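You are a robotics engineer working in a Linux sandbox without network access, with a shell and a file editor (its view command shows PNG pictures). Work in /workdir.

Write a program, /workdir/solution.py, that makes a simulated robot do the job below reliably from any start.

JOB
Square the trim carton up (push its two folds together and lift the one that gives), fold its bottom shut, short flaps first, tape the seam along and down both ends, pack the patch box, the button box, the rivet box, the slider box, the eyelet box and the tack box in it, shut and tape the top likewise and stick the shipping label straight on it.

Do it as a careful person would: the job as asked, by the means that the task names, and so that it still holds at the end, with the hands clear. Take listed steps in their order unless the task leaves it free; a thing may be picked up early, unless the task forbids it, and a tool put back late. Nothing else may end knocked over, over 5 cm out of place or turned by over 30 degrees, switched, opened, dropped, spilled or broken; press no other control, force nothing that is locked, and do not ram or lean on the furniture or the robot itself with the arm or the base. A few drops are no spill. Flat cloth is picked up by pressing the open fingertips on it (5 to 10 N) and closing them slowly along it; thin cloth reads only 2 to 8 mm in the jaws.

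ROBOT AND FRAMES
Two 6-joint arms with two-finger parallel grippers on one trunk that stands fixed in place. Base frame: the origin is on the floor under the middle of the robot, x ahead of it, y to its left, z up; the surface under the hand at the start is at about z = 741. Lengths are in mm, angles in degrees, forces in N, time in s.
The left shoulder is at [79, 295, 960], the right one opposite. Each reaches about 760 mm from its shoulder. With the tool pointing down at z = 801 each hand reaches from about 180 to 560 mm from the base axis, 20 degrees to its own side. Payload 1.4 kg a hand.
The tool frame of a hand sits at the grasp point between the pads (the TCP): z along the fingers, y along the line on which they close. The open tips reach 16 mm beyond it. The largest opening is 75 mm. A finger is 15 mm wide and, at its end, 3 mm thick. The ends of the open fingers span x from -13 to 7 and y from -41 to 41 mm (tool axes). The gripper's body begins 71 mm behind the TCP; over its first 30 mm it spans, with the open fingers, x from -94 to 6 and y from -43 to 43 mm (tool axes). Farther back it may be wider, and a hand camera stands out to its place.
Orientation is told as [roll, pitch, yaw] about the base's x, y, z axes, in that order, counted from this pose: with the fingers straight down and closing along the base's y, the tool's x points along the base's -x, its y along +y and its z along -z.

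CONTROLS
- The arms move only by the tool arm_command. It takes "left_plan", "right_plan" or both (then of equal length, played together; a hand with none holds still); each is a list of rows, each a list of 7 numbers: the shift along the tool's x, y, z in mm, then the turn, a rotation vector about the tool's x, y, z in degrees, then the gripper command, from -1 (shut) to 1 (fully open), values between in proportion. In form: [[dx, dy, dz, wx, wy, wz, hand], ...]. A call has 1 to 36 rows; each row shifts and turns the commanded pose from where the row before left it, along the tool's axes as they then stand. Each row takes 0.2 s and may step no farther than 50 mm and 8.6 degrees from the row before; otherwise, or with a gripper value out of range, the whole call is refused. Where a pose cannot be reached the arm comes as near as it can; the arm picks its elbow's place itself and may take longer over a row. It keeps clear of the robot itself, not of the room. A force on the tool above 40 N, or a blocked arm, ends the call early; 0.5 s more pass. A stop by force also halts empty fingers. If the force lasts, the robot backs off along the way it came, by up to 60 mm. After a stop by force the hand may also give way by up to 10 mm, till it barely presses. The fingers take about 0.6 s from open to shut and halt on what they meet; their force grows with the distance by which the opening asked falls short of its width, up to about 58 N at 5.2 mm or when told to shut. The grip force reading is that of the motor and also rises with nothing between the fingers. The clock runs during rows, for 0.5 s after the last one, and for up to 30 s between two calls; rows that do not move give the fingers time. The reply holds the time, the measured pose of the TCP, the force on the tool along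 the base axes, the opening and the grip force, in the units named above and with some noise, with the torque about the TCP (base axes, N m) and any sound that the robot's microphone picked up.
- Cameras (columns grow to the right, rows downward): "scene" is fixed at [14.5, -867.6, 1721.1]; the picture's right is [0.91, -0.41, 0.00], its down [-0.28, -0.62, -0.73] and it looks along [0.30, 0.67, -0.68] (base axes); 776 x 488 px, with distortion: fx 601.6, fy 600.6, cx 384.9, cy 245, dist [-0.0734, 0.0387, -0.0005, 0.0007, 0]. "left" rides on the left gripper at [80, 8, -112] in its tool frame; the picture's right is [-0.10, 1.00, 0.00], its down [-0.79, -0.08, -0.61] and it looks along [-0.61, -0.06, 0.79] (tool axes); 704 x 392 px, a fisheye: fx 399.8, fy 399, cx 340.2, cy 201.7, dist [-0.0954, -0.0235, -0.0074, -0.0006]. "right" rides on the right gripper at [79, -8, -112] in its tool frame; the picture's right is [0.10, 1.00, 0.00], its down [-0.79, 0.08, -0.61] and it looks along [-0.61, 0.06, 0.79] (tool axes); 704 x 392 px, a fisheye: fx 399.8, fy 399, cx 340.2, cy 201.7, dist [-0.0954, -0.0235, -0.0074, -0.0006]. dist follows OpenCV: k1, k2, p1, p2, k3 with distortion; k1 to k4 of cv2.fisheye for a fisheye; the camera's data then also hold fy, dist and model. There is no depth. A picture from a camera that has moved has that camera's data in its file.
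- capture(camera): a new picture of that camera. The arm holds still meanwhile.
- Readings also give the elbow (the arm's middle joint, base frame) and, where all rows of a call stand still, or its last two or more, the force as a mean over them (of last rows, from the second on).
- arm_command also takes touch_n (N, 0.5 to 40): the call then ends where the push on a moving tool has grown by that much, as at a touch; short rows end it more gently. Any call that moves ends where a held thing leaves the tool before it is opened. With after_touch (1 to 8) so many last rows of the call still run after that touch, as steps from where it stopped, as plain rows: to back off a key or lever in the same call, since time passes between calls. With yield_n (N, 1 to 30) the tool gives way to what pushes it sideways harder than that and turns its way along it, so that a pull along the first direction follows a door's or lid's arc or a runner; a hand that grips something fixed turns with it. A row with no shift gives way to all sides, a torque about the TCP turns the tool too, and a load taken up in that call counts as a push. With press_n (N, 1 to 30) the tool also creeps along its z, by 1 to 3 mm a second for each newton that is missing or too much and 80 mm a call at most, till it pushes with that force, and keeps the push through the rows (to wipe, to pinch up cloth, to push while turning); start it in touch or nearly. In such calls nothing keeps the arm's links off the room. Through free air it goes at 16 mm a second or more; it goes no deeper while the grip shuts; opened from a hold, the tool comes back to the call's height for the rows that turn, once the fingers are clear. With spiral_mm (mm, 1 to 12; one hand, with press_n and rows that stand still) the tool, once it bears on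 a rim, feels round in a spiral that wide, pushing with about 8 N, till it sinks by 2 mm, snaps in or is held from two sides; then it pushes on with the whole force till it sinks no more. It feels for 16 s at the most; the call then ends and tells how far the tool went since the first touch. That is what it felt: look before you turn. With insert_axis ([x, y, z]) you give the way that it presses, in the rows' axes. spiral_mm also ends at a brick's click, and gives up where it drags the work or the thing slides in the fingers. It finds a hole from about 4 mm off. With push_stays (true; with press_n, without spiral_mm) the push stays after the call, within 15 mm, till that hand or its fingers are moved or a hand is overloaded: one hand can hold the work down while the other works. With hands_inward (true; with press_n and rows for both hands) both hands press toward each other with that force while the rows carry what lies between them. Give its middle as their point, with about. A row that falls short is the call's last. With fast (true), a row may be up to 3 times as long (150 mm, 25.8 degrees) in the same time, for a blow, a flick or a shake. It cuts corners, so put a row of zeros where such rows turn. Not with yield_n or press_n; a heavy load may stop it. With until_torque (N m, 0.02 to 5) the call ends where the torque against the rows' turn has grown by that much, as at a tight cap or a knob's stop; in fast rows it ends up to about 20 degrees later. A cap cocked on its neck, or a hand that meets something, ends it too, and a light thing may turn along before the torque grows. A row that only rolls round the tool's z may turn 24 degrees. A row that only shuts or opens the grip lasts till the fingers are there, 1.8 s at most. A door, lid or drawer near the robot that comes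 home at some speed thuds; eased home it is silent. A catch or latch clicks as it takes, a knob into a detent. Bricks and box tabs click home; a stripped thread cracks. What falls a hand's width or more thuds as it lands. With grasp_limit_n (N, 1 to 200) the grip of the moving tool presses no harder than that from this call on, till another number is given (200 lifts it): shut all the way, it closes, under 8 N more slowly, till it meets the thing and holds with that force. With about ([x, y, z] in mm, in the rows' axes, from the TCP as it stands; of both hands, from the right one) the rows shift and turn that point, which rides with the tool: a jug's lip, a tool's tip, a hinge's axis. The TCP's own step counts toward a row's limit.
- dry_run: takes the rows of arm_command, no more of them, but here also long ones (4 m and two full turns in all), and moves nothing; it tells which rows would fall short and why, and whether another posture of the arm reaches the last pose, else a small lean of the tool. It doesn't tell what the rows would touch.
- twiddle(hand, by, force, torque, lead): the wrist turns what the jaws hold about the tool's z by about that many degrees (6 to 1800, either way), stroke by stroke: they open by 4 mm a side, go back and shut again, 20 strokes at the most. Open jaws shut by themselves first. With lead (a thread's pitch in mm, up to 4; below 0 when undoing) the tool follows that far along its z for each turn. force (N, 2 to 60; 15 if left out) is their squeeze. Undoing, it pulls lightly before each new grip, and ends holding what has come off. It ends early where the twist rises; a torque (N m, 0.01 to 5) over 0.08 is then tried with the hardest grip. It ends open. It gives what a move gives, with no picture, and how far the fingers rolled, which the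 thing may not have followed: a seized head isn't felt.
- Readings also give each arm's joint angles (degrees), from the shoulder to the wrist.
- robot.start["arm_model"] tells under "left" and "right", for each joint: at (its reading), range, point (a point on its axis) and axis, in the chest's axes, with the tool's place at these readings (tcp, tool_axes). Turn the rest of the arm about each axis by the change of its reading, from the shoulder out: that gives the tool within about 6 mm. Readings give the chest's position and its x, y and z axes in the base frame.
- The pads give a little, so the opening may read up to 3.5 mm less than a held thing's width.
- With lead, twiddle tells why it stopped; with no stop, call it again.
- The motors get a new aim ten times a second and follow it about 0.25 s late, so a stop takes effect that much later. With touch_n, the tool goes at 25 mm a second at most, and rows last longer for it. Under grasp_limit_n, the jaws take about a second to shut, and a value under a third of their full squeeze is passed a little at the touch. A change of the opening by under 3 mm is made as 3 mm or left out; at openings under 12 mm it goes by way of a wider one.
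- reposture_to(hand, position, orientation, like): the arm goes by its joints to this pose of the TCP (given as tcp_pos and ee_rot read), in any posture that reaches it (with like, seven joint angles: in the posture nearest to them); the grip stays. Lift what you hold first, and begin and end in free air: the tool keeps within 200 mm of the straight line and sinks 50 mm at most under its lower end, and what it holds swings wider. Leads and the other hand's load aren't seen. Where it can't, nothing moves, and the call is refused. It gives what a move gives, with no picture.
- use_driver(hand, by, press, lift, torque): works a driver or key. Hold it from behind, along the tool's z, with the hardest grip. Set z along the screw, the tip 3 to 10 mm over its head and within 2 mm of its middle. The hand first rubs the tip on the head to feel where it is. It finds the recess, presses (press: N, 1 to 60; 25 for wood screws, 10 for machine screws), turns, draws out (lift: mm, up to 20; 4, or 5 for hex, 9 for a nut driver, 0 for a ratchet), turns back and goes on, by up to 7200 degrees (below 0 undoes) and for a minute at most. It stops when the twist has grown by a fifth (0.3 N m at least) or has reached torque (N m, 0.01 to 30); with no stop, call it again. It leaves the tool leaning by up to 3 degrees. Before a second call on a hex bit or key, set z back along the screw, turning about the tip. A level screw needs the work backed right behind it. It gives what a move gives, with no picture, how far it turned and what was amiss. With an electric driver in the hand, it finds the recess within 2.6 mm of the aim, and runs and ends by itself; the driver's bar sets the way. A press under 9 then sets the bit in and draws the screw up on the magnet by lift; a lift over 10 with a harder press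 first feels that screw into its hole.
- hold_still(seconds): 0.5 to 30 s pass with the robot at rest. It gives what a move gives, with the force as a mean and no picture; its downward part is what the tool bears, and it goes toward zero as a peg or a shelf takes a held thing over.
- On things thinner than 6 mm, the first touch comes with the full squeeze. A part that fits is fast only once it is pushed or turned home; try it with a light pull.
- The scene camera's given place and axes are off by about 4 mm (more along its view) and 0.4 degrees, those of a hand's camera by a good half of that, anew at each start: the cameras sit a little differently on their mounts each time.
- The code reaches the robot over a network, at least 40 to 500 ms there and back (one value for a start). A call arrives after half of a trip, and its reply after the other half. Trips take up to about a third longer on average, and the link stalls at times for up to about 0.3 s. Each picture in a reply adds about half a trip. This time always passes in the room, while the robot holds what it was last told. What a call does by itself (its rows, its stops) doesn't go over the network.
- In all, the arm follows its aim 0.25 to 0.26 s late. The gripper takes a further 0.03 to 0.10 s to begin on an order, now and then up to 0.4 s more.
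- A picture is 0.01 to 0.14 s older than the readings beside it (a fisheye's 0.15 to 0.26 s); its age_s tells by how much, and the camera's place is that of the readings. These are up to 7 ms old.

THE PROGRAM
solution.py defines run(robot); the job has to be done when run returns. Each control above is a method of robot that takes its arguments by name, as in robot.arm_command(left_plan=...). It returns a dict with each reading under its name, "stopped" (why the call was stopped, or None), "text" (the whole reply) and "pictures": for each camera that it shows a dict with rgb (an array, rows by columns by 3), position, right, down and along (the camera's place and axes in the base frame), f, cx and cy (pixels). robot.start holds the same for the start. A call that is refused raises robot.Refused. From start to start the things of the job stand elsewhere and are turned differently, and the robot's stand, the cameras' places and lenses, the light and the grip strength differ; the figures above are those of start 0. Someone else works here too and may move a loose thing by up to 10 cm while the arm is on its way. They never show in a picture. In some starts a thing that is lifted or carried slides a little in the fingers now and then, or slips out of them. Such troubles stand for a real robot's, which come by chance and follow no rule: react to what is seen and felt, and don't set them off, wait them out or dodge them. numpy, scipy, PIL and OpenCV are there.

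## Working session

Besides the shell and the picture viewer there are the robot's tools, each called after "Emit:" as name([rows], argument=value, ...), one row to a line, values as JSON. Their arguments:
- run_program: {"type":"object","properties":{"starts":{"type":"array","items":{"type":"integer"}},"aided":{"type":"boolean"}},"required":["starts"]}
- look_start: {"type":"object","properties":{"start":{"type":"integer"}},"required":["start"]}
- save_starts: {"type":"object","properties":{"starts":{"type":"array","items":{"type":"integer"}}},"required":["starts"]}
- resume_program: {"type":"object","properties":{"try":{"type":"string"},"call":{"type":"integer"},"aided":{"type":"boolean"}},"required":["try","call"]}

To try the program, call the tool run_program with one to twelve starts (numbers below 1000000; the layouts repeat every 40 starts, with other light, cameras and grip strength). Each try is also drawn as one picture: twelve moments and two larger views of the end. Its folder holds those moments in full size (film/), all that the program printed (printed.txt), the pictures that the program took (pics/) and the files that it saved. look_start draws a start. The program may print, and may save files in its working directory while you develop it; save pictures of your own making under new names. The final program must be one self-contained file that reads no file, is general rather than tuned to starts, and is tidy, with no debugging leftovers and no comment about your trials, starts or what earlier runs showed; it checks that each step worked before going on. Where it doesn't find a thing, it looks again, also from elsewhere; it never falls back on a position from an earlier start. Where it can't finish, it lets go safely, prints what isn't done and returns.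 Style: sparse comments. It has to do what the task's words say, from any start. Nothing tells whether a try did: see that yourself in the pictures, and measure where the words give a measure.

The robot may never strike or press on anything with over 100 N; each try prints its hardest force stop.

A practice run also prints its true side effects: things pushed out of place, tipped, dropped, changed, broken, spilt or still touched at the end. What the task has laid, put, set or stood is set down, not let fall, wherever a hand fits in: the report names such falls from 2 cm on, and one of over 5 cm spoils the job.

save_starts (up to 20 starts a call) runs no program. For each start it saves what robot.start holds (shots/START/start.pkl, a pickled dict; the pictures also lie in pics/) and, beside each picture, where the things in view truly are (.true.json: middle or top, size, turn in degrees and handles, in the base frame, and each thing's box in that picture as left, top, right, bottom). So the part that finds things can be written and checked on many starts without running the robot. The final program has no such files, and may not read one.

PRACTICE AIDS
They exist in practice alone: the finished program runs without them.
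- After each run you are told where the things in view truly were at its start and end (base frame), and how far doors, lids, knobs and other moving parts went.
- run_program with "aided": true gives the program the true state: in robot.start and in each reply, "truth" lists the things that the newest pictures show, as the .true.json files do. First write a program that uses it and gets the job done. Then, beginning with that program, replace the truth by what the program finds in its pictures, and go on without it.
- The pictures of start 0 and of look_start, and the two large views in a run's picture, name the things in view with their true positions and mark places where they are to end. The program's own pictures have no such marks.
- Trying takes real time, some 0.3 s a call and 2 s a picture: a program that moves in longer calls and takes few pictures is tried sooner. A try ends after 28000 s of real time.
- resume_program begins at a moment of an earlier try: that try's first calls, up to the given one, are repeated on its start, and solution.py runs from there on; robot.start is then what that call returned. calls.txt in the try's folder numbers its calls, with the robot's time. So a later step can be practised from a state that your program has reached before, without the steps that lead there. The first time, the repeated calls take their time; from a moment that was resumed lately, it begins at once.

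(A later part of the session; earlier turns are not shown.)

View /workdir/runs/112_start135/film.png

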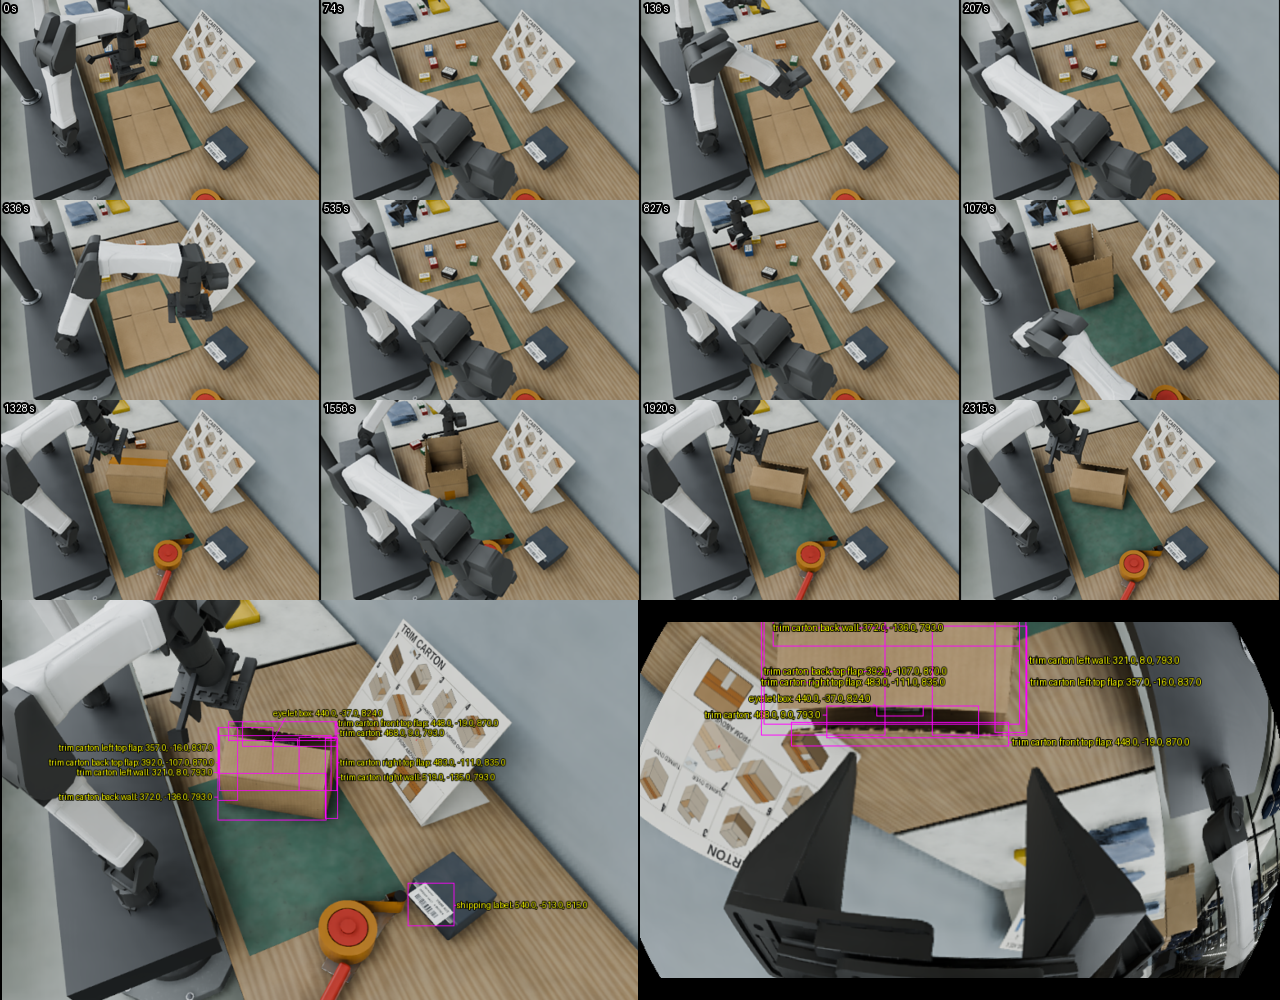

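```bash
cd /workdir && NOMOCK=1 python3 mk.py t1.py; cat src/f_job.py | sed -n 1,330p
```

```text
# ---------------------------------------------------------------- the job

# Joint angles, left and right, that show the table from many sides and tell the arms' errors apart.
LOOKS = (((2, -1, 94, 75, 90, 2), (46, 2, 116, 31, 116, 22)), ((6, 29, 59, 77, 79, -35), (39, 29, 78, 53, 109, 11)),
         ((5, 40, 67, 75, 84, -85), (48, 1, 121, 12, 109, -11)), ((-14, 17, 134, -49, 57, -55), (6, 14, 129, 17, 25, 79)),
         ((-15, 16, 112, 63, 37, -49), (8, 35, 83, 46, 52, -64)), ((46, 32, 86, 61, 132, 66), (-16, 29, 123, -42, 33, 80)),
         ((33, 2, 128, 11, 111, 47), (-15, 14, 119, 6, 56, -57)), ((45, 13, 104, 2, 133, -23), (1, 12, 85, 64, 103, 31)),
         ((41, 11, 109, 46, 127, -95), (-34, 8, 84, 75, 89, -3)), ((34, -11, 96, 71, 83, -16), (34, -11, 96, 71, 83, -16)))
SEARCH = ((-13, -12, 108, 74, 101, 26), (-19, 28, 70, 80, 91, 95), (5, -4, 95, 78, 90, 0), (-17, 12, 75, 75, 81, -71),
          (-17, 4, 82, 67, 115, -100), (20, 12, 85, 73, 112, -62), (34, -11, 96, 71, 83, -16))
WATCH, ASIDE = (V(*LOOKS[-1][0]), V(15, -25, 80, 78, 95, -50)), V(-25, -5, 92, 70, 90, 0)
GUN = "tape gun"

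# Angle, radius, lean, jaw gap, torque and slope of the push, as the fingertips follow a flap.
# A finger only grips while it lies within some 40 degrees of the card, hence the small leans at first.
BRACE = (0, -8, 33, 75)
SHORT_FOLD = ((0, 62, 30, 75, 60, 75), (15, 62, 22, 75, 220, 60), (28, 61, 11, 75, 300, 47), (40, 60, 2, 75, 330, 37), (58, 58, 16, 75, 360, 22),
              (75, 58, 26, 75, 380, 10), (90, 60, 30, 75, 400, 0), (105, 60, 28, 73, 420, 0), (120, 60, 26, 62, 440, 0),
              (135, 60, 24, 50, 400, 0), (146, 60, 20, 40, 260, 0), (158, 60, 12, 28, 140, 0))
LONG_FOLD = ((0, 66, 32, 75, 80, 75), (10, 66, 28, 75, 240, 70), (20, 66, 20, 75, 360, 62), (30, 66, 20, 75, 430, 54), (42, 64, 25, 75, 470, 44),
             (53, 62, 28, 75, 480, 34), (64, 61, 30, 75, 480, 24), (76, 60, 31, 75, 480, 14), (90, 60, 30, 75, 520, 2))

# Across the seam and height of each box's inner lower edge, and its roll while it is set down.
# Two stacks in the middle leave the short flaps room to be bent in.
SLOTS = dict(zip(BOXES, ((-12, 0, 14), (7, 0, 4), (-15, 36, 8), (9, 34, 4), (-16, 66, 5), (10, 64, 4))))


class Job:
    def __init__(self, robot):
        self.arms = Arms(robot)
        self.carton = self.table = self.label = self.gun = self.gun_home = self.gun_held = None
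        self.boxes, self.taken_at = {}, {}
        self.handled, self.loose, self.work_edge, self.strips = None, (), 300, 0
        self.lost_over_carton = self.taped = self.label_tried = False

    # ------------------------------------------------------------ looking

    def survey(self):
        arms, views = self.arms, []
        arms.room.update(unknown=[block((500, 0, 760), (350, 700, 75))], leaflet=[block((760, 0, 860), (140, 400, 140))])
        for left, right in LOOKS:
            arms.travel(left=V(*left), right=V(*right), grip=OPEN, still=2, margin=20)
            views += [arms.picture(s) for s in SIDES]
        arms.correct(fit_errors(arms.nominal, views))
        arms.gain = {s: white_balance([view for view in views if view.side == s]) for s in SIDES}
        for view in views:
            view.gain, (view.p, view.R) = arms.gain[view.side], camera_pose(arms.nominal[view.side], view, arms.error[view.side])
        note("survey", keep=("survey", views))
        self.table = Table(views)
        arms.room["leaflet"] = [find_leaflet(views) or arms.room["leaflet"][0]]
        self.label = self.look_for("label", partial(find_label, table=self.table), "right", views)
        arms.room["feeder"] = feeder_blocks(self.label)
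        self.look_for_gun(views)
        for name in reversed(BOXES):
            self.look_for_box(name, views)
        self.expect(self.look_for("carton", find_flat_carton, "right", views))
        del arms.room["unknown"]
        note("found", self, check=views)

    def look_for(self, name, find, first, views=()):
        """Finds a thing in some pictures, or else in more that one hand and then the other takes of the table."""
        views = list(views)
        found = views and find(views)
        for s in (first, OTHER[first]):
            if not found:
                self.park(OTHER[s])
                for joints in SEARCH:
                    self.arms.travel(grip=OPEN, still=2, **{s: V(*joints)})
                    views.append(self.arms.picture(s))
                note("search %s" % name, keep=("search", views, name))
                found = find(views)
        if not found:
            raise Failed("the %s is not to be seen" % name)
        return found

    def expect(self, carton):
        self.carton = carton
        self.arms.room["carton"] = carton.panels()

    def watch(self, looks=1):
        """Looks at the carton from above and takes over where and how it stands."""
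        views, fit = [], (0, None)
        for k, joints in enumerate(WATCH, 1):
            if fit[0] < 0.19:
                self.arms.travel(grip=OPEN, still=2, left=joints, right=joints)
                views += [self.arms.picture(s) for s in SIDES]
                fit = fit_carton(views, self.carton, self.loose) if k >= looks else fit
        if fit[0] < 0.19:
            fit = max(fit, fit_carton(views, self.carton, self.loose, wide=True), key=lambda fit: fit[0])
        evident, carton = fit
        note("watch", keep=("carton", views, self.carton, self.loose), found=carton)
        if evident < 0.1:
            raise Failed("the carton is not to be seen")
        self.expect(carton)
        return carton

    def park(self, s):
        if np.abs(self.arms.aim(s) - PARK).max() > 5:
            self.arms.travel(**{s: PARK})

    def put_back(self, s):
        """Sets what a hand holds down where it was taken."""
        arms = self.arms
        for away in (V(15, 0, 70), V(45, 0, 30), V(-30, 0, 40)):
            with suppress(Failed):
                arms.go(step=15, **{s: (arms.pose(s)[0] + away, arms.pose(s)[1])})
            with suppress(Failed):
                arms.travel(speed=0.7, **{s: raised(self.taken_at[s], 45)})
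                arms.release(s)
                arms.go(step=12, **{s: raised(self.taken_at[s], 2)})
            if arms.holds[s] is None:
                return
        raise Failed("a held thing cannot be set down")

    def let_go(self):
        """Puts back what the hands hold, opens them and draws back those that are down among the things."""
        arms = self.arms
        if self.carton:
            self.expect(self.carton)
        for s in sorted(SIDES, key=lambda s: arms.holds[s] is not None):
            if arms.holds[s] is not None:
                self.put_back(s)
            arms.release(s)
            if arms.clearance({side: arms.aim(side) for side in SIDES}, [s]) < 15 or arms.point(s, TIP)[2] < TABLE + 90:
                arms.go(rows=3, **{s: (*arms.pose(s), max(arms.grip[s], opening(arms.width(s) + 15)))})
                arms.go(step=15, **{s: arms.first_in_reach(s, back(arms.pose(s), 55), raised(arms.pose(s), 55), arms.pose(s))})

    def recover(self):
        """After a mishap: frees the hands, and looks again at the carton and at what was being handled."""
        if self.handled in BOXES and self.carton.end[2] > 0.5:
            self.lost_over_carton |= distance([V(*self.arms.pose("left")[0][:2], TABLE + 50)], [self.carton.body()]) < 10
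        self.let_go()
        if "unknown" in self.arms.room:
            return
        self.watch(2 if self.loose else 1)
        if self.handled == GUN:
            self.look_for_gun()
        elif self.handled:
            self.look_for_box(self.handled)
        self.handled = None

    # ------------------------------------------------------------ squaring and moving the carton

    def squaring_room(self, carton, *without):
        """The room for squaring the carton where it lies, and the pitch that keeps the right hand off the feeder."""
        arms = self.arms
        outline = np.array([carton.centre + carton.seam * u + carton.end * v for u in range(-208, 209, 52) for v in (-135, 0, 135)])
        with arms.supposing(OPEN, "carton", "table", *without):
            room = min(distance(outline, sum(arms.room.values(), [])), arms.ease("left", Squaring(carton).key_poses("left")), 22)
            right, pitch = arms.easiest("right", ((pitch, Squaring(carton, pitch).key_poses("right")) for pitch in range(0, -43, -6)), min(room, 14))
        return min(room, right), pitch or 0

    def squaring_place(self, *without):
        def merit(carton):
            (room, pitch), (x, y, _) = self.squaring_room(carton, *without), carton.centre
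            return room + pitch / 5 - abs(carton.yaw) / 2 - abs(x - 400) / 20 - max((y + 100) / 10, (-100 - y) / 30)

        places = [(x, y) for x in range(400, 309, -15) for y in range(-140, -19, 15) if x == 400 or x - 70 > self.table.near]
        return max((self.carton.rested(place, lying(yaw)) for place in places for yaw in (0, 5, -5)), key=merit)

    def centre_flat_carton(self):
        """Sees to it that the flat carton lies where both hands get at its folds; tells whether it does."""
        goal = self.squaring_place()
        enough = min(14, self.squaring_room(goal)[0] - 3)
        for drags in range(5):
            carton, room = self.carton, self.squaring_room(self.carton)[0]
            note("flat carton from %s %.0f room %s to %s %.0f room %s" % (I(carton.centre), carton.yaw, I(self.squaring_room(carton)), I(goal.centre), goal.yaw, I(self.squaring_room(goal))))
            if abs(carton.yaw) < 10 and carton.centre[0] < 425 and room > enough - 3 * drags:
                return True
            self.drag(goal)
        return False

    def drag(self, goal):
        """Drags the flat carton under two fingertips."""
        arms, carton = self.arms, self.carton
        lag = {s: np.zeros(3) for s in SIDES}

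        def slant(s, near):
            """The room, and the best pitches at the start and at the goal, of a fingertip that is set near toward the robot."""
            rooms, pitches = zip(*(max((min(15, arms.ease(s, [Squaring(at).on_top(s, near, pitch, h)[0] for h in (0, 55)])) - abs(pitch) / 20, pitch)
                                       for pitch in (0, -12, -24, 12, 24)) for at in (carton, goal)))
            return min(rooms), (near, pitches)

        def pressing(at, f, force, h=8):
            aims = {s: Squaring(at).on_top(s, near, np.interp(f, (0, 1), pitches), h) for s, (near, pitches) in how.items()}
            return {s: arms.bend(s, pose, lag[s] - EZ * force, tip) for s, (pose, tip) in aims.items()}

        with arms.supposing(SHUT, "carton", "table"):
            how = {s: best(slant(s, near) for near in (0, 35, -20, -35)) for s in SIDES}
        arms.travel(grip=SHUT, **pressing(carton, 0, 0, 55))
        arms.room["carton"] = []
        arms.go(step=12, **pressing(carton, 0, 8))
        for f in (0.15, 0.35, 0.55, 0.75, 0.9, 1, 1):
            at = carton.rested(carton.centre + (goal.centre - carton.centre) * f, lying(carton.yaw + (goal.yaw - carton.yaw) * f * f))
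            arms.go(step=12, **pressing(at, f * f, 8))
            felt = {s: 0.25 * lag[s] + 0.75 * arms.force(s, TIP) * V(1, 1, 0) for s in SIDES}
            pinch = at.seam * (at.seam @ (felt["left"] - felt["right"])) / 2
            lag.update({s: np.clip(felt[s] - pinch * SIGN[s], -7, 7) for s in SIDES})
            note("drag %.1f lag %s %s" % (f, *lag.values()), self)
        lag.update({s: np.zeros(3) for s in SIDES})
        arms.go(step=12, **pressing(goal, 1, 0, 55))
        self.expect(goal)
        self.watch()

    def squeeze(self, plan, left, right, push, down=(4, 0), step=8):
        """Both hands push toward each other; returns the height of the right fingertip."""
        arms = self.arms
        arms.go(step=step, **{s: arms.bend(s, pose, plan.right * SIGN[s] * push - EZ * weight, point)
                              for s, (pose, point), weight in zip(SIDES, (left, right), down)})
        note("both %d" % push, self, plan.pivot, plan.right)
        return arms.point("right", right[1])[2]

    def lead(self, plan, angle, right):
        torque = min(700, 100 + 20 * (angle - self.carton.shear))
        push = torque * (LONG + SHORT * cos(angle)) / (2 * LONG * SHORT * sin(angle))
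        self.squeeze(plan, plan.left_fold(), right, push, (6, torque / (2 * LONG)))
        plan.butt(self.arms.point("left", TIP))

    def open_up(self):
        """Squeezes the folds of the flat carton till it gives, and leads the right one up and over."""
        arms, plan = self.arms, Squaring(self.carton, self.squaring_room(self.carton)[1])
        arms.travel(left=plan.left_fold(14, 45)[0], right=plan.right_fold(20, 45)[0], grip=SHUT, margin=20)
        arms.room["carton"] = []
        self.squeeze(plan, plan.left_fold(12), plan.right_fold(20), 0, (3, 2), 15)
        plan.butt(arms.point("left", TIP))
        self.squeeze(plan, plan.left_fold(), plan.right_fold(0), 5, (5, 1))
        lifted = self.squeeze(plan, plan.left_fold(), plan.right_fold(0, 34), 8)
        for push in range(12, 33, 4):
            if self.squeeze(plan, plan.left_fold(), plan.right_fold(0, 34), push, step=5) > lifted + 9:
                break
        for row in plan.ARC:
            self.lead(plan, row[0], plan.arc(*row))
        arms.go(left=[plan.left_fold()[0], plan.left_fold(15, 5)[0], plan.left_fold(40, 40)[0]], step=12,
                right=[plan.arc(90, -16, -17)[0], plan.arc(60, 0, -5, 10)[0], plan.arc(55, 0, -5, 50)[0]])
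        self.expect(Carton(self.carton.centre, self.carton.R, 55).rested(plan.pivot - plan.right * (LONG - SHORT * cos(55)), self.carton.R))

    def overbend(self):
        """Bends the half-open carton past square, so that it springs back to square."""
        arms, shear, plan = self.arms, self.carton.shear, Squaring(self.carton)
        arms.travel(left=plan.left_fold(14, 45)[0], right=plan.astride(shear, off=22, up=25)[0], grip={"left": SHUT, "right": OPEN}, margin=20)
        arms.room["carton"] = []
        self.squeeze(plan, plan.left_fold(12), plan.astride(shear, off=18), 0, (3, 0), 15)
        plan.butt(arms.point("left", TIP))
        for angle in [*np.arange(shear, 95, 14), 100, 108]:
            self.lead(plan, angle, plan.astride(angle))

        def press(angle, push, down, off=0, up=0):
            pose, point = plan.astride(angle, plan.PRESSER, off, up)
            return arms.bend("right", pose, -plan.right * push - EZ * down, point)

        arms.go(left=[plan.left_fold(45, 25)[0], plan.left_fold(120, 70)[0]], right=press(110, 2, 6), step=20)
        arms.go(right=[press(angle, 2.5, 10) for angle in (112, 123, 135)], step=8)
        note("over", self, plan.pivot, plan.right)
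        arms.go(right=arms.cmd["right"], rows=12)
        arms.go(right=[press(122, 0, 3), press(105, 0, 0, 5, 4), press(90, 0, 0, 15, 15), press(80, 0, 0, 25, 65)], step=12)
        self.expect(Carton(self.carton.centre, self.carton.R, 87).rested(plan.pivot - plan.right * LONG, self.carton.R))

    def square_up(self):
        for _ in range(6):
            if self.carton.shear > 78:
                return
            if self.carton.shear > 30:
                self.overbend()
            elif self.centre_flat_carton():
                self.open_up()
            self.watch()
        raise Failed("the carton does not stay square")

    def clamp(self, axis, place, R):
        """The least room that a carry leaves with the best grips of both hands, and that carry."""
        clamp = Clamp(self.carton, axis, place, R)
        with self.arms.supposing(SHUT, "carton"):
            rooms, clamp.how = zip(*(self.arms.easiest(s, clamp.options(s), 18 if self.carton.R[2, 1] < -0.5 and self.carton.flaps.max() < 45 else 99) for s in SIDES))
        note("clamp %s %s" % (np.round(rooms), clamp.how))
        return min(rooms), clamp

    def carry(self, clamp):
        arms = self.arms

        def poses(stages):
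            hands = {s: [(clamp.hand(s, carton, *how, off), force) for carton, off, force in stages] for s, how in zip(SIDES, clamp.how)}
            return {s: [arms.bend(s, pose, (EZ * 0.055 - out) * force, tip) for (pose, out, tip), force in hands[s]] for s in SIDES}

        arms.travel(grip=SHUT, **{s: way[0] for s, way in poses([(clamp.start, 35, 0)]).items()})
        arms.room["carton"] = []
        arms.go(step=10, **poses([(clamp.start, 0, 0), (clamp.start, 0, 10)]))
        for way in (clamp.way[:5], clamp.way[5:]):
            arms.go(step=14, **poses([(carton, 0, 10) for carton in way]))
            note("carry", self, clamp=clamp)
        arms.go(step=12, **poses([(clamp.way[-1], 0, 0), (clamp.way[-1], 35, 0)]))
        self.expect(self.carton.rested(clamp.way[-1].centre, clamp.way[-1].R))
        self.watch()

    def bring(self, place, R, within=20, askew=6):
        """Carries the carton to a place between both hands; at a steep slant they take it by its long walls."""
        for _ in range(4):
            if self.carton.near(place, R, within, askew):
                return
            if self.carton.yaw < 44:
                room, clamp = self.clamp(0, place, R)
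            else:
                room, clamp = self.clamp(1, place, R) if R[1, 0] < cos(30) else self.clamp(1, (420, -25), upright(37))
            if room < -4:
                break
            self.carry(clamp)
        raise Failed("the hands cannot carry the carton from where it is")

    def stand_on_its_top(self):
        if self.carton.end[2] < 0.5:
            self.bring((430, -15), lying(0))
        self.bring((380, -10), upright(0), 30, 10)

    def turn_over(self):
        """Two quarter turns away from the robot."""
        self.loose = ()
        if self.carton.end[2] > 0.5:
            self.bring((435, 0), upright(0))
        if self.carton.end[2] > -0.5:
            self.bring((415, 0), turn(EY, 90) @ upright(0))
        self.bring((380, 15), turn(EY, 180) @ upright(0), 30, 10)
        self.expect(self.carton.other_end())

    def slide(self, place, yaw):
        """Slides the open carton by a long flap; tells whether the hand gets at it."""
        arms, carton = self.arms, self.carton
        way = [carton.rested(carton.centre[:2] * (1 - f) + V(*place) * f, upright(carton.yaw * (1 - f) + yaw * f)) for f in np.linspace(0, 1, 9)]
        with arms.supposing(opening(45), "carton"):
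            if abs(carton.flaps[2]) > 12 or arms.ease("left", [back(nip(carton), 75), *map(nip, way)]) < 2:
```

Emit:
run_program(starts=[135,142,139,175], aided=true)

```text
start 135: the program ran to its end; ended at 1791 s after 933 calls; force stops 0; side effects: tc carton back top is still touched; tc carton front top is still touched; tc gun is still touched; picture: runs/113_start135/film.png
truly, at the start (base frame, mm): trim carton middle [383.0, -143.0, 743.0], turned -97.0 degrees; patch box middle [408.0, 67.0, 758.0], turned 130.0 degrees; trim carton inside top [338.0, -138.0, 829.0], turned -97.0 degrees; button box middle [364.0, 294.0, 757.0], turned -103.0 degrees; rivet box middle [553.0, 278.0, 755.0], turned 169.0 degrees; slider box middle [357.0, 181.0, 755.0], turned -97.0 degrees; eyelet box middle [567.0, 108.0, 754.0], turned 56.0 degrees; tack box middle [284.0, 94.0, 754.0], turned 168.0 degrees; shipping label middle [540.0, -513.0, 815.0], turned -80.0 degrees; trim carton left bottom flap middle [297.0, -98.0, 750.0], turned to 0.0 degrees (shut 90.0, open 0.0); trim carton front bottom flap middle [289.0, -132.0, 743.0], turned to 0.0 degrees (shut 90.0, open 0.0); trim carton left wall middle [387.0, -108.0, 750.0], turned to 2.0 degrees (shut 90.0, open 0.0); trim carton back bottom flap middle [270.0, -301.0, 753.0], turned to 0.0 degrees (shut 90.0, open 0.0); trim carton left top flap middle [476.0, -118.0, 750.0], turned to 0.0 degrees (shut 90.0, open 0.0); trim carton front top flap middle [476.0, -154.0, 743.0], turned to 0.0 degrees (shut 90.0, open 0.0); trim carton back wall middle [363.0, -312.0, 753.0], turned to 178.0 degrees (shut 90.0, open 0.0)
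truly, at the end (base frame, mm): trim carton middle [473.0, 12.0, 793.0], turned -37.0 degrees; tack box middle [405.0, -82.0, 822.0], turned -37.0 degrees; shipping label middle [540.0, -513.0, 815.0], turned -80.0 degrees; trim carton left top flap middle [362.0, -11.0, 836.0], turned to 95.9 degrees (shut 90.0, open 0.0); trim carton front top flap middle [448.0, -23.0, 844.0], turned to 90.1 degrees (shut 90.0, open 0.0); trim carton left wall middle [326.0, 13.0, 793.0], turned to 87.7 degrees (shut 90.0, open 0.0); red tape gun middle [360.0, -487.0, 926.0], turned 36.0 degrees; trim carton back top flap middle [401.0, -97.0, 844.0], turned to 90.5 degrees (shut 90.0, open 0.0); trim carton back wall middle [375.0, -131.0, 793.0], turned to 92.3 degrees (shut 90.0, open 0.0); trim carton right top flap middle [487.0, -108.0, 835.0], turned to 97.2 degrees (shut 90.0, open 0.0); trim carton right wall middle [522.0, -132.0, 793.0], turned to 87.7 degrees (shut 90.0, open 0.0); label feeder middle [600.0, -503.0, 777.0], turned -80.0 degrees; carton leaflet middle [763.0, -109.0, 873.0], turned -92.0 degrees
truly, parts that move: trim carton left bottom flap turns from 90 (shut) to 0 (open) degrees: 0 at the start, 0 to 161.8 on the way, 90.3 at the end; trim carton front bottom flap turns from 90 (shut) to 0 (open) degrees: 0 at the start, -1 to 90.4 on the way, 90 at the end; trim carton left wall turns from 90 (shut) to 0 (open) degrees: 2 at the start, 2 to 135 on the way, 87.7 at the end; trim carton back bottom flap turns from 90 (shut) to 0 (open) degrees: 0 at the start, -2.6 to 90.5 on the way, 90 at the end; trim carton left top flap turns from 90 (shut) to 0 (open) degrees: 0 at the start, 0 to 165.1 on the way, 95.9 at the end; trim carton front top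 flap turns from 90 (shut) to 0 (open) degrees: 0 at the start, 0 to 90.4 on the way, 90.1 at the end; trim carton back wall turns from 90 (shut) to 0 (open) degrees: 178 at the start, 45 to 178 on the way, 92.3 at the end; trim carton back top flap turns from 90 (shut) to 0 (open) degrees: 0 at the start, -2.2 to 90.5 on the way, 90.5 at the end

start 142: the program ran to its end; ended at 1408 s after 742 calls; force stops 0; side effects: none; picture: runs/113_start142/film.png
truly, at the start (base frame, mm): trim carton middle [351.0, 40.0, 743.0], turned -108.0 degrees; patch box middle [509.0, 376.0, 758.0], turned -151.0 degrees; trim carton inside top [309.0, 54.0, 829.0], turned -108.0 degrees; button box middle [219.0, 426.0, 757.0], turned -101.0 degrees; rivet box middle [273.0, 282.0, 755.0], turned -153.0 degrees; slider box middle [375.0, 470.0, 755.0], turned 63.0 degrees; eyelet box middle [475.0, 259.0, 754.0], turned -130.0 degrees; tack box middle [391.0, 335.0, 754.0], turned -129.0 degrees; shipping label middle [442.0, -306.0, 815.0], turned -90.0 degrees; trim carton back bottom flap middle [210.0, -93.0, 753.0], turned to 0.0 degrees (shut 90.0, open 0.0); trim carton front bottom flap middle [262.0, 69.0, 743.0], turned to 0.0 degrees (shut 90.0, open 0.0); trim carton back wall middle [299.0, -122.0, 753.0], turned to 178.0 degrees (shut 90.0, open 0.0); trim carton left bottom flap middle [276.0, 101.0, 750.0], turned to 0.0 degrees (shut 90.0, open 0.0); trim carton left wall middle [362.0, 74.0, 750.0], turned to 2.0 degrees (shut 90.0, open 0.0); trim carton right bottom flap middle [203.0, -128.0, 746.0], turned to -0.0 degrees (shut 90.0, open 0.0); trim carton right wall middle [288.0, -155.0, 746.0], turned to 2.0 degrees (shut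 90.0, open 0.0)
truly, at the end (base frame, mm): trim carton middle [508.0, -19.0, 793.0], turned -105.0 degrees; shipping label middle [378.0, 8.0, 846.0], turned -15.0 degrees; trim carton right top flap middle [401.0, -75.0, 836.0], turned to 95.4 degrees (shut 90.0, open 0.0); trim carton back top flap middle [380.0, 8.0, 844.0], turned to 90.3 degrees (shut 90.0, open 0.0); trim carton right wall middle [392.0, -117.0, 793.0], turned to 87.7 degrees (shut 90.0, open 0.0); trim carton left top flap middle [445.0, 76.0, 837.0], turned to 94.4 degrees (shut 90.0, open 0.0); trim carton back wall middle [339.0, 20.0, 793.0], turned to 92.3 degrees (shut 90.0, open 0.0); trim carton front top flap middle [466.0, -8.0, 844.0], turned to 90.3 degrees (shut 90.0, open 0.0); trim carton left wall middle [455.0, 118.0, 793.0], turned to 87.7 degrees (shut 90.0, open 0.0); label feeder middle [503.0, -306.0, 777.0], turned -90.0 degrees
truly, parts that move: trim carton back bottom flap turns from 90 (shut) to 0 (open) degrees: 0 at the start, 0 to 90.5 on the way, 90 at the end; trim carton front bottom flap turns from 90 (shut) to 0 (open) degrees: 0 at the start, -0.5 to 90.4 on the way, 90 at the end; trim carton back wall turns from 90 (shut) to 0 (open) degrees: 178 at the start, 45 to 178 on the way, 92.3 at the end; trim carton left bottom flap turns from 90 (shut) to 0 (open) degrees: 0 at the start, 0 to 164.1 on the way, 91.6 at the end; trim carton left wall turns from 90 (shut) to 0 (open) degrees: 2 at the start, 2 to 135 on the way, 87.7 at the end; trim carton right bottom flap turns from 90 (shut) to 0 (open) degrees: -0 at the start, -0 to 159.9 on the way, 91.2 at the end; trim carton right wall turns from 90 (shut) to 0 (open) degrees: 2 at the start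, 2 to 135 on the way, 87.7 at the end; trim carton back top flap turns from 90 (shut) to 0 (open) degrees: 0 at the start, -1.1 to 90.4 on the way, 90.3 at the end

start 139: the program ran to its end; ended at 1503 s after 704 calls; force stops 0; side effects: none; picture: runs/113_start139/film.png
truly, at the start (base frame, mm): trim carton middle [455.0, -101.0, 743.0], turned -101.0 degrees; patch box middle [493.0, 251.0, 758.0], turned 92.0 degrees; trim carton inside top [411.0, -92.0, 829.0], turned -101.0 degrees; button box middle [356.0, 304.0, 757.0], turned -99.0 degrees; rivet box middle [489.0, 162.0, 755.0], turned -69.0 degrees; slider box middle [597.0, 190.0, 755.0], turned -92.0 degrees; eyelet box middle [284.0, 147.0, 754.0], turned 89.0 degrees; tack box middle [393.0, 214.0, 754.0], turned 10.0 degrees; shipping label middle [580.0, -399.0, 815.0], turned -77.0 degrees; trim carton front bottom flap middle [363.0, -83.0, 743.0], turned to 0.0 degrees (shut 90.0, open 0.0); trim carton left bottom flap middle [373.0, -50.0, 750.0], turned to 0.0 degrees (shut 90.0, open 0.0); trim carton back bottom flap middle [332.0, -250.0, 753.0], turned to 0.0 degrees (shut 90.0, open 0.0); trim carton left wall middle [461.0, -66.0, 750.0], turned to 2.0 degrees (shut 90.0, open 0.0); trim carton right bottom flap middle [329.0, -286.0, 746.0], turned to -0.0 degrees (shut 90.0, open 0.0); trim carton back wall middle [424.0, -268.0, 753.0], turned to 178.0 degrees (shut 90.0, open 0.0); trim carton right wall middle [417.0, -302.0, 746.0], turned to 2.0 degrees (shut 90.0, open 0.0)
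truly, at the end (base frame, mm): trim carton middle [503.0, -17.0, 793.0], turned -104.0 degrees; shipping label middle [373.0, 9.0, 846.0], turned -14.0 degrees; trim carton right top flap middle [398.0, -75.0, 836.0], turned to 95.8 degrees (shut 90.0, open 0.0); trim carton back top flap middle [375.0, 8.0, 844.0], turned to 90.3 degrees (shut 90.0, open 0.0); trim carton left top flap middle [439.0, 77.0, 836.0], turned to 94.9 degrees (shut 90.0, open 0.0); trim carton right wall middle [389.0, -117.0, 793.0], turned to 87.7 degrees (shut 90.0, open 0.0); trim carton back wall middle [333.0, 19.0, 793.0], turned to 92.3 degrees (shut 90.0, open 0.0); trim carton front top flap middle [461.0, -6.0, 844.0], turned to 90.3 degrees (shut 90.0, open 0.0); trim carton left wall middle [447.0, 119.0, 793.0], turned to 87.7 degrees (shut 90.0, open 0.0); trim carton right bottom flap middle [398.0, -75.0, 746.0], turned to 89.7 degrees (shut 90.0, open 0.0); trim carton front bottom flap middle [461.0, -6.0, 743.0], turned to 90.0 degrees (shut 90.0, open 0.0)
truly, parts that move: trim carton front bottom flap turns from 90 (shut) to 0 (open) degrees: 0 at the start, -0.7 to 90.4 on the way, 90 at the end; trim carton left bottom flap turns from 90 (shut) to 0 (open) degrees: 0 at the start, 0 to 164.4 on the way, 92.6 at the end; trim carton back bottom flap turns from 90 (shut) to 0 (open) degrees: 0 at the start, 0 to 90.5 on the way, 90 at the end; trim carton left wall turns from 90 (shut) to 0 (open) degrees: 2 at the start, 2 to 135 on the way, 87.7 at the end; trim carton right bottom flap turns from 90 (shut) to 0 (open) degrees: -0 at the start, -0 to 161.3 on the way, 89.7 at the end; trim carton back wall turns from 90 (shut) to 0 (open) degrees: 178 at the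 start, 45 to 178 on the way, 92.3 at the end; trim carton right wall turns from 90 (shut) to 0 (open) degrees: 2 at the start, 2 to 135 on the way, 87.7 at the end; trim carton left top flap turns from 90 (shut) to 0 (open) degrees: 0 at the start, 0 to 162.5 on the way, 94.9 at the end

start 175: the program ran to its end; ended at 1578 s after 728 calls; force stops 0; side effects: none; picture: runs/113_start175/film.png
truly, at the start (base frame, mm): trim carton middle [383.0, -143.0, 743.0], turned -97.0 degrees; patch box middle [408.0, 67.0, 758.0], turned 130.0 degrees; trim carton inside top [338.0, -138.0, 829.0], turned -97.0 degrees; button box middle [364.0, 294.0, 757.0], turned -103.0 degrees; rivet box middle [553.0, 278.0, 755.0], turned 169.0 degrees; slider box middle [357.0, 181.0, 755.0], turned -97.0 degrees; eyelet box middle [567.0, 108.0, 754.0], turned 56.0 degrees; tack box middle [284.0, 94.0, 754.0], turned 168.0 degrees; shipping label middle [540.0, -513.0, 815.0], turned -80.0 degrees; trim carton left bottom flap middle [297.0, -98.0, 750.0], turned to 0.0 degrees (shut 90.0, open 0.0); trim carton front bottom flap middle [289.0, -132.0, 743.0], turned to 0.0 degrees (shut 90.0, open 0.0); trim carton left wall middle [387.0, -108.0, 750.0], turned to 2.0 degrees (shut 90.0, open 0.0); trim carton back bottom flap middle [270.0, -301.0, 753.0], turned to 0.0 degrees (shut 90.0, open 0.0); trim carton left top flap middle [476.0, -118.0, 750.0], turned to 0.0 degrees (shut 90.0, open 0.0); trim carton back wall middle [363.0, -312.0, 753.0], turned to 178.0 degrees (shut 90.0, open 0.0); trim carton front top flap middle [476.0, -154.0, 743.0], turned to 0.0 degrees (shut 90.0, open 0.0)
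truly, at the end (base frame, mm): trim carton middle [505.0, -24.0, 793.0], turned -108.0 degrees; shipping label middle [378.0, 15.0, 846.0], turned -16.0 degrees; trim carton right top flap middle [396.0, -75.0, 836.0], turned to 95.9 degrees (shut 90.0, open 0.0); trim carton back top flap middle [379.0, 10.0, 844.0], turned to 90.3 degrees (shut 90.0, open 0.0); trim carton right wall middle [384.0, -116.0, 793.0], turned to 87.7 degrees (shut 90.0, open 0.0); trim carton left top flap middle [447.0, 74.0, 836.0], turned to 94.9 degrees (shut 90.0, open 0.0); trim carton back wall middle [338.0, 23.0, 793.0], turned to 92.3 degrees (shut 90.0, open 0.0); trim carton front top flap middle [464.0, -11.0, 844.0], turned to 90.3 degrees (shut 90.0, open 0.0); trim carton left wall middle [458.0, 116.0, 793.0], turned to 87.7 degrees (shut 90.0, open 0.0); trim carton front bottom flap middle [464.0, -11.0, 743.0], turned to 90.0 degrees (shut 90.0, open 0.0)
truly, parts that move: trim carton left bottom flap turns from 90 (shut) to 0 (open) degrees: 0 at the start, 0 to 163.1 on the way, 92.5 at the end; trim carton front bottom flap turns from 90 (shut) to 0 (open) degrees: 0 at the start, -1.1 to 90.4 on the way, 90 at the end; trim carton left wall turns from 90 (shut) to 0 (open) degrees: 2 at the start, 2 to 135 on the way, 87.7 at the end; trim carton back bottom flap turns from 90 (shut) to 0 (open) degrees: 0 at the start, 0 to 90.5 on the way, 90 at the end; trim carton left top flap turns from 90 (shut) to 0 (open) degrees: 0 at the start, 0 to 162.2 on the way, 94.9 at the end; trim carton back wall turns from 90 (shut) to 0 (open) degrees: 178 at the start, 45 to 178 on the way, 92.3 at the end; trim carton front top flap turns from 90 (shut) to 0 (open)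 degrees: 0 at the start, 0 to 90.4 on the way, 90.3 at the end; trim carton back top flap turns from 90 (shut) to 0 (open) degrees: 0 at the start, -1.6 to 90.4 on the way, 90.3 at the end
```

```bash
cd /workdir; N=16 W=200 ./sm.sh 113; W=170 ./lg.sh 113 135 "survey" "== 1 " | head -50; grep -h leaflet runs/113_start1[37]5/log.txt; sed -n 330,420p src/f_job.py; sed -n '/def clearance/,$p' src/b_arms.py
```

```text
-- 113_start135: == 16 fold the long top flaps: call 683, t=1293 (real 87)
#60 TROUBLE the tack box is not to be seen survey>look_for_box>look_for:1474 sup 26,-7,358 26,-7,358
#120 TROUBLE the tack box is not to be seen survey>look_for_box>look_for:1474 sup 26,-7,338 26,-7,338
#694 TROUBLE no free way for the arm tape>see_roller>travel:493
#734 TROUBLE no free way for the arm tape>see_roller>travel:493
#774 TROUBLE no free way for the arm tape>see_roller>travel:493
#813 TROUBLE no free way for the arm tape>see_roller>travel:493
#853 TROUBLE no free way for the arm tape>see_roller>travel:493
#893 TROUBLE no free way for the arm tape>see_roller>travel:493
#933 TROUBLE no free way for the arm tape>see_roller>travel:493
FAILED #933 tape the top: no free way for the arm
-- 113_start139: == 20 press the label down: call 698, t=1489 (real 67)
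-- 113_start142: == 20 press the label down: call 736, t=1396 (real 58)
  STOP #187 stopped in row 4 (right hand): the held thing left the tool
  SHORT #386 left  row 3 (row 3: the arm would meet the robot's body; short by 17.0 mm and 1.0 degrees)
#386 TROUBLE an arm was stopped pack>pick>grasp>reach>go>play:396
-- 113_start175: == 20 press the label down: call 722, t=1564 (real 69)
#427 TROUBLE the slider box is not where it was pack>pick>grasp>see_box:2003
  KEY #601 heard snap, rip
#30 survey
#30 leaflet 660,-103,741 -2
#45 search tack box sup 43,36,959 39,82,235 33,63,259 26,-2,296 26,-2,296
#60 search tack box sup 26,-5,353 26,-5,353
#60 TROUBLE the tack box is not to be seen survey:1456>look_for_box:1990>look_for:1474 sup 26,-7,358 26,-7,358
#90 calibration: 4952 pairs, median miss 0.51 px
#90 survey
#90 leaflet 657,-103,741 -2
#105 search tack box sup 42,31,950 37,77,258 36,66,239 26,-2,264 26,-2,264
#120 search tack box sup 26,-6,320 26,-6,320
#120 TROUBLE the tack box is not to be seen survey:1456>look_for_box:1990>look_for:1474 sup 26,-7,338 26,-7,338
#150 calibration: 4849 pairs, median miss 0.52 px
#150 survey
#150 leaflet 658,-103,741 -2
#150 tack box found 280,95,755 168 h28 e 4,0,1 -0.1 tilt 0 sup 42,36,957 37,80,256 36,66,238 26,1,269
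#150 eyelet box found 562,109,755 58 h28 e -2,5,1 2.0 tilt 0 sup 28,25,405
#150 slider box found 354,181,756 82 h30 e 0,3,1 -0.7 tilt 0 sup 38,63,287
#150 rivet box found 549,279,756 170 h30 e 4,0,1 0.7 tilt 0 sup 21,22,376
#150 button box found 362,294,758 76 h34 e 0,3,1 -0.7 tilt 0 sup 26,17,288
#150 patch box found 406,68,759 130 h36 e 2,1,1 -0.3 tilt 0 sup 35,34,348
#150 found table 173 417 -867
     carton C 374,-227,747 yaw -6 up 0,-100,0 sh 2 e 0,0,-1 0.9 sh 0 fl 0,0,0,0
     gun 358,-682,769 2 e 5,4,0 2.7 tilt 0
     label 543,-510,815 -170 e -4,-3,0 0.4 tilt 0
     tack box 280,95,755 168 h28 e 4,0,1 -0.1 tilt 0
     eyelet box 562,109,755 58 h28 e -2,5,1 2.0 tilt 0
     slider box 354,181,756 82 h30 e 0,3,1 -0.7 tilt 0
     rivet box 549,279,756 170 h30 e 4,0,1 0.7 tilt 0
     button box 362,294,758 76 h34 e 0,3,1 -0.7 tilt 0
     patch box 406,68,759 130 h36 e 2,1,1 -0.3 tilt 0 sup 32,0,334
== 0 look the table over: call 150, t=281 (real 356)
#150 shift tack box left (0, -1, 0, 0, np.float64(0.0)) from [280.2  95.3] to [430. 380.]
#153 tack box 282,94,756 168 h28 e 2,0,2 -0.1 tilt 0 sup 21,49,56
#153 patch box 407,67,759 130 h36 e 1,1,1 0.4 tilt 0 sup 34,74,51
#157 tack box 283,94,756 168 h28 e 1,0,2 -0.1 tilt 0 sup 25,76,56
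#160 grasped tack box (0, -1, 0, 0, np.float64(0.0)) w 54.3
#166 tack box 433,383,754 -15 h28 e -3,-1,0 0.0 tilt 0 sup 18,79,56
#166 shift slider box left (1, 1, 0, 0, np.float64(0.0)) from [354.3 181.3] to [310. 380.]
#168 slider box 355,182,756 83 h30 e 1,2,1 0.1 tilt 0 sup 27,92,51
#168 button box 362,294,758 76 h34 e 0,2,1 -0.7 tilt 0 sup 36,84,51
#172 slider box 355,182,756 82 h30 e 1,2,1 -0.7 tilt 0 sup 27,92,51
#175 grasped slider box (1, 1, 0, 0, np.float64(0.0)) w 41.4
#181 slider box 311,381,756 15 h30 e -2,0,1 0.0 tilt 0 sup 27,93,51
#181 shift button box left (1, 1, 0, 0, np.float64(0.0)) from [362.5 294.5] to [430. 300.]
#183 button box 362,295,755 76 h34 e 1,2,-2 -0.7 tilt 0 sup 26,90,49
#183 tack box 433,383,755 -15 h28 e -3,-1,1 0.0 tilt 0 sup 11,56,42 11,56,42
#185 button box 362,295,757 76 h34 e 0,3,0 -0.7 tilt 0 sup 26,91,50
#188 grasped button box (1, 1, 0, 0, np.float64(0.0)) w 44.4
#194 button box 432,300,755 91 h34 e 1,3,-2 -0.2 tilt 0 sup 24,93,49
#194 shift patch box left (1, -1, 0, 0, np.float64(0.0)) from [406.7  67. ] to [530. 360.]
#30 leaflet 660,-103,741 -2
#90 leaflet 657,-103,741 -2
#150 leaflet 658,-103,741 -2
#30 leaflet 658,-104,741 -2
            if abs(carton.flaps[2]) > 12 or arms.ease("left", [back(nip(carton), 75), *map(nip, way)]) < 2:
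                return False
        arms.travel(left=back(nip(carton), 75), right=ASIDE, grip=opening(45))
        arms.go(left=nip(carton), step=20)
        arms.jaws("left", SHUT, grasp_limit_n=200)
        arms.room["carton"] = []
        arms.go(left=[nip(c) for c in way[1:]], step=15)
        arms.reach("left", nip(way[-1]), 2, tolerance=4)
        arms.jaws("left", opening(45))
        arms.go(left=back(arms.cmd["left"], 80))
        self.expect(way[-1])
        self.watch()
        return True

    def settle(self, place, yaw, within, askew):
        """Sees to it that the standing carton is at a place."""
        for _ in range(3):
            if self.carton.near(place, upright(yaw), within, askew) or not self.slide(place, yaw):
                break
        self.bring(place, upright(yaw), within, askew)

    # ------------------------------------------------------------ folding

    def fold(self, flaps, tilts, plan, away):
        """Each hand in turn folds a flap, pushing as much harder as it lags, while the other braces the wall across."""
        arms, carton = self.arms, self.carton
        flaps, tilts = dict(zip(SIDES, flaps)), dict(zip(SIDES, tilts))

        def touch(s, row, off=0):
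            return fingertip_on_flap(carton, flaps[s], *row[:4], np.interp(row[0], (45, 90), tilts[s]), off)

        rows, forces = {"left": BRACE, "right": plan[0]}, dict.fromkeys(SIDES, np.zeros(3))
        arms.travel(grip=OPEN, **{s: touch(s, rows[s], 28)[0] for s in SIDES})
        note("at the flaps", self)
        arms.room["carton"] = []
        for other, s in OTHER.items():
            out, extra = carton.hinge(flaps[s])[1], V(0.5, 0)
            if rows[s] == BRACE:
                arms.go(step=15, **{s: [touch(s, row, 12)[0] for row in (BRACE, plan[0])]})
            for rows[s] in plan:
                angle, radius, _, _, torque, slope = rows[s]
                into_and_along = np.array([-out * cos(angle - less) - EZ * sin(angle - less) for less in (4, 94)])
                forces[s] = (-out * sin(slope) - EZ * cos(slope)) * torque / (radius * sin(angle + slope)) + extra @ into_and_along
                forces[other] = forces[other] * EZ - out * (forces[s] @ out) * (angle < 100)
                aims = {hand: touch(hand, rows[hand]) for hand in SIDES}
                arms.go(step=9, **{hand: arms.bend(hand, pose, forces[hand], tip) for hand, (pose, tip) in aims.items()})
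                extra = np.clip(extra + 0.75 * into_and_along @ (arms.force(s, aims[s][1]) - forces[s]), (0, -1.5), (13 - torque / radius, 2.5))
                note("fold %d extra %.1f %.1f" % (angle, *extra) + "".join(" %s in %d up %d" % (h[0], *((arms.point(h, t) - p[0] - p[1] @ t) @ V(-carton.hinge(flaps[h])[1], EZ).T)) for h, (p, t) in aims.items()), self)
        arms.go(rows=10, **arms.cmd)
        arms.go(step=12, **{s: [touch(s, row)[0] for row in away] for s in SIDES})

    def fold_short_flaps(self):
        self.settle((385, 10), -3, 40, 16)
        self.loose, self.taped, self.strips = (1, 3), False, 0
        self.fold((1, 3), ((28, 14), (28, 14)), SHORT_FOLD, ((120, 60, 26, 70), (90, 61, 30, 75), (60, 64, 38, 75), (30, 120, 50, 75)))
        self.carton.flaps[[1, 3]] = 95
        self.expect(self.carton)
        if self.watch(2).flaps[[1, 3]].min() < 83:
            raise Failed("a short flap springs back")

    def taping_place(self):
        """At this slant both arms have room, and the gun passes the label's feeder."""
        return (423, max(-56, footprint(self.arms.room["feeder"])[:, 1].max() + 155)), 52

    def fold_long_flaps(self):
        self.loose = (0, 2)
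        self.settle(*self.taping_place(), 14, 3.5)
        self.fold((0, 2), ((42, 39), (12, 3)), LONG_FOLD, ((70, 64, 35, 75), (45, 68, 42, 75), (25, 125, 42, 75)))
        self.carton.flaps[[0, 2]] = 50
        self.expect(self.carton)
        if self.watch(2).flaps[[0, 2]].min() < 40:
            raise Failed("a long flap springs back")
    def clearance(self, qs, moving):
        boxes = [b for group in self.room.values() for b in group]
        centre, turned, half = (np.array(a) for a in zip(*boxes))
        body = {s: self.spheres(s, q) for s, q in qs.items()}
        (P, r), (Q, t) = body["left"], body["right"]
        least = (cdist(P, Q) - r[:, None] - t).min() - 20
        for s in moving:
            P, r = body[s]
            outside = np.abs(np.einsum("bpi,bij->bpj", P[:-2] - centre[:, None], turned)) - half[:, None]
            least = min(least, (np.linalg.norm(np.maximum(outside, 0), axis=2) - r[:-2]).min(),
                        (cdist(P[:-13], P[-6:]) - r[:-13, None] - r[-6:]).min())
        return least

    def route(self, goals, margin, tries):
        """A smooth curve in joint space that keeps clear of the room and the other arm."""
        now = {s: self.aim(s) for s in SIDES}
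        ends = [self.clearance(now, goals), self.clearance({**now, **goals}, goals)]
        if ends[1] < 0:
            return None
        rng = np.random.default_rng(0)
        for attempt in range(tries):
            spread = V(22, 14, 22, 35, 35, 30) * min(1.5, attempt / 30)
            knots = {s: np.array([now[s], *np.clip([now[s] + (q - now[s]) * f + rng.normal(size=6) * spread for f in (1 / 3, 2 / 3)],
                                                  self.kin[s].lim[:, 0] + 4, self.kin[s].lim[:, 1] - 4), q]) for s, q in goals.items()}

            def curve(t, knots=knots):
                return {s: V((1 - t) ** 3, 3 * t * (1 - t) ** 2, 3 * t * t * (1 - t), t ** 3) @ k for s, k in knots.items()}

            if all(self.clearance({**now, **curve(t)}, goals) >= min(margin, ends[0] - 3 + 100 * t, ends[1] - 3 + 100 * (1 - t))
                   for t in (np.arange(1, 37) * 17 % 37) / 37):
                return curve
        return None

    def travel(self, speed=1.0, margin=28, grip=None, still=0, **targets):
        """Moves through free air to poses or joint angles; a new grip is taken on the way."""
        goals = {s: t if isinstance(t, np.ndarray) else self.solve(s, t[0], t[1]) for s, t in targets.items()}
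        if any(q is None for q in goals.values()):
            raise Failed("a pose is out of reach")
        grips = {s: self.grip[s] if grip is None else grip[s] if isinstance(grip, dict) else grip for s in goals}
        self.grip.update({s: max(self.grip[s], g) for s, g in grips.items()})
        curve = self.route(goals, margin, 150 if len(goals) > 1 else 500)
        if curve is None and len(goals) > 1:
            for s, q in goals.items():
                self.travel(speed, margin, grips[s], still, **{s: q})
            return
        if curve is None:
            self.go(rows=3, **{s: (*self.cmd[s], grips[s]) for s in goals})
            curve = self.route(goals, margin / 2, 500)
        if curve is None:
            raise Failed("no free way for the arm")
        fine = np.linspace(0, 1, 41)
        poses = [[self.kin[s].chain(q)[:2] for s, q in curve(t).items()] for t in fine]
        length = np.cumsum([0] + [1e-6 + max(max(norm(b[0] - a[0]) / 44, norm(rotvec(a[1].T @ b[1])) / 7.5) for a, b in zip(*pair))
                                  for pair in zip(poses, poses[1:])])
        pace = np.ones(math.ceil(length[-1] / speed) + 1)
        pace[[0, -1]] = 0.5
        times = np.r_[np.interp(np.cumsum(pace) / pace.sum() * length[-1], length, fine), np.ones(still)]
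        self.play({s: [(*self.kin[s].chain(curve(t)[s])[:2], grips[s]) for t in times] for s in goals})
        # The summed-up rows drift from the robot's own aim; free air shows by how much.
        for s in goals:
            if not self.weight[s][0]:
                summed = self.motors(s, self.sent[s])
                drift = self.motors(s, self.reading(s)) + self.slack[s] - summed
                note("WARN drift %s %s" % (s, drift) if np.abs(drift).max() > 1.5 else "")
                self.sent[s] = self.nominal[s].chain(summed + drift * (1 if np.abs(drift).max() > 2 else 0.2))[:2]
        self.correct(self.error)

    def picture(self, camera):
        reply = self.robot.capture(camera=camera)
        self.last = {**self.last, **reply}
        cam = Cam(reply["pictures"][camera])
        if camera in SIDES:
            p, R = self.reading(camera)
            cam.side, cam.joints, cam.gain = camera, self.q(camera) - self.error[camera][:6], self.gain.get(camera)
            cam.mount = R.T @ (cam.p - p), R.T @ cam.R
            cam.p, cam.R = camera_pose(self.nominal[camera], cam, self.error[camera])
        cam.robot = np.vstack([np.column_stack(self.spheres(s, self.q(s))) for s in SIDES if s != camera])
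        return cam

    def gaze(self, s, eye, at, spin=0):
        """Joint angles that put a hand camera at eye, with the point at above the fingertips in its picture."""
        R = turn(at - eye, spin) @ axes(at - eye, EZ * (at - eye)[2]) @ turn(EY, 22)
        return self.solve(s, eye - R @ V(80, 8 * SIGN[s], -112), R)


def camera_pose(kin, cam, error):
    p, R = kin.chain(cam.joints + error[:6])[:2]
    return p + error[6:9] + R @ (cam.mount[0] + error[9:12]), R @ from_rotvec(error[12:]) @ cam.mount[1]
```

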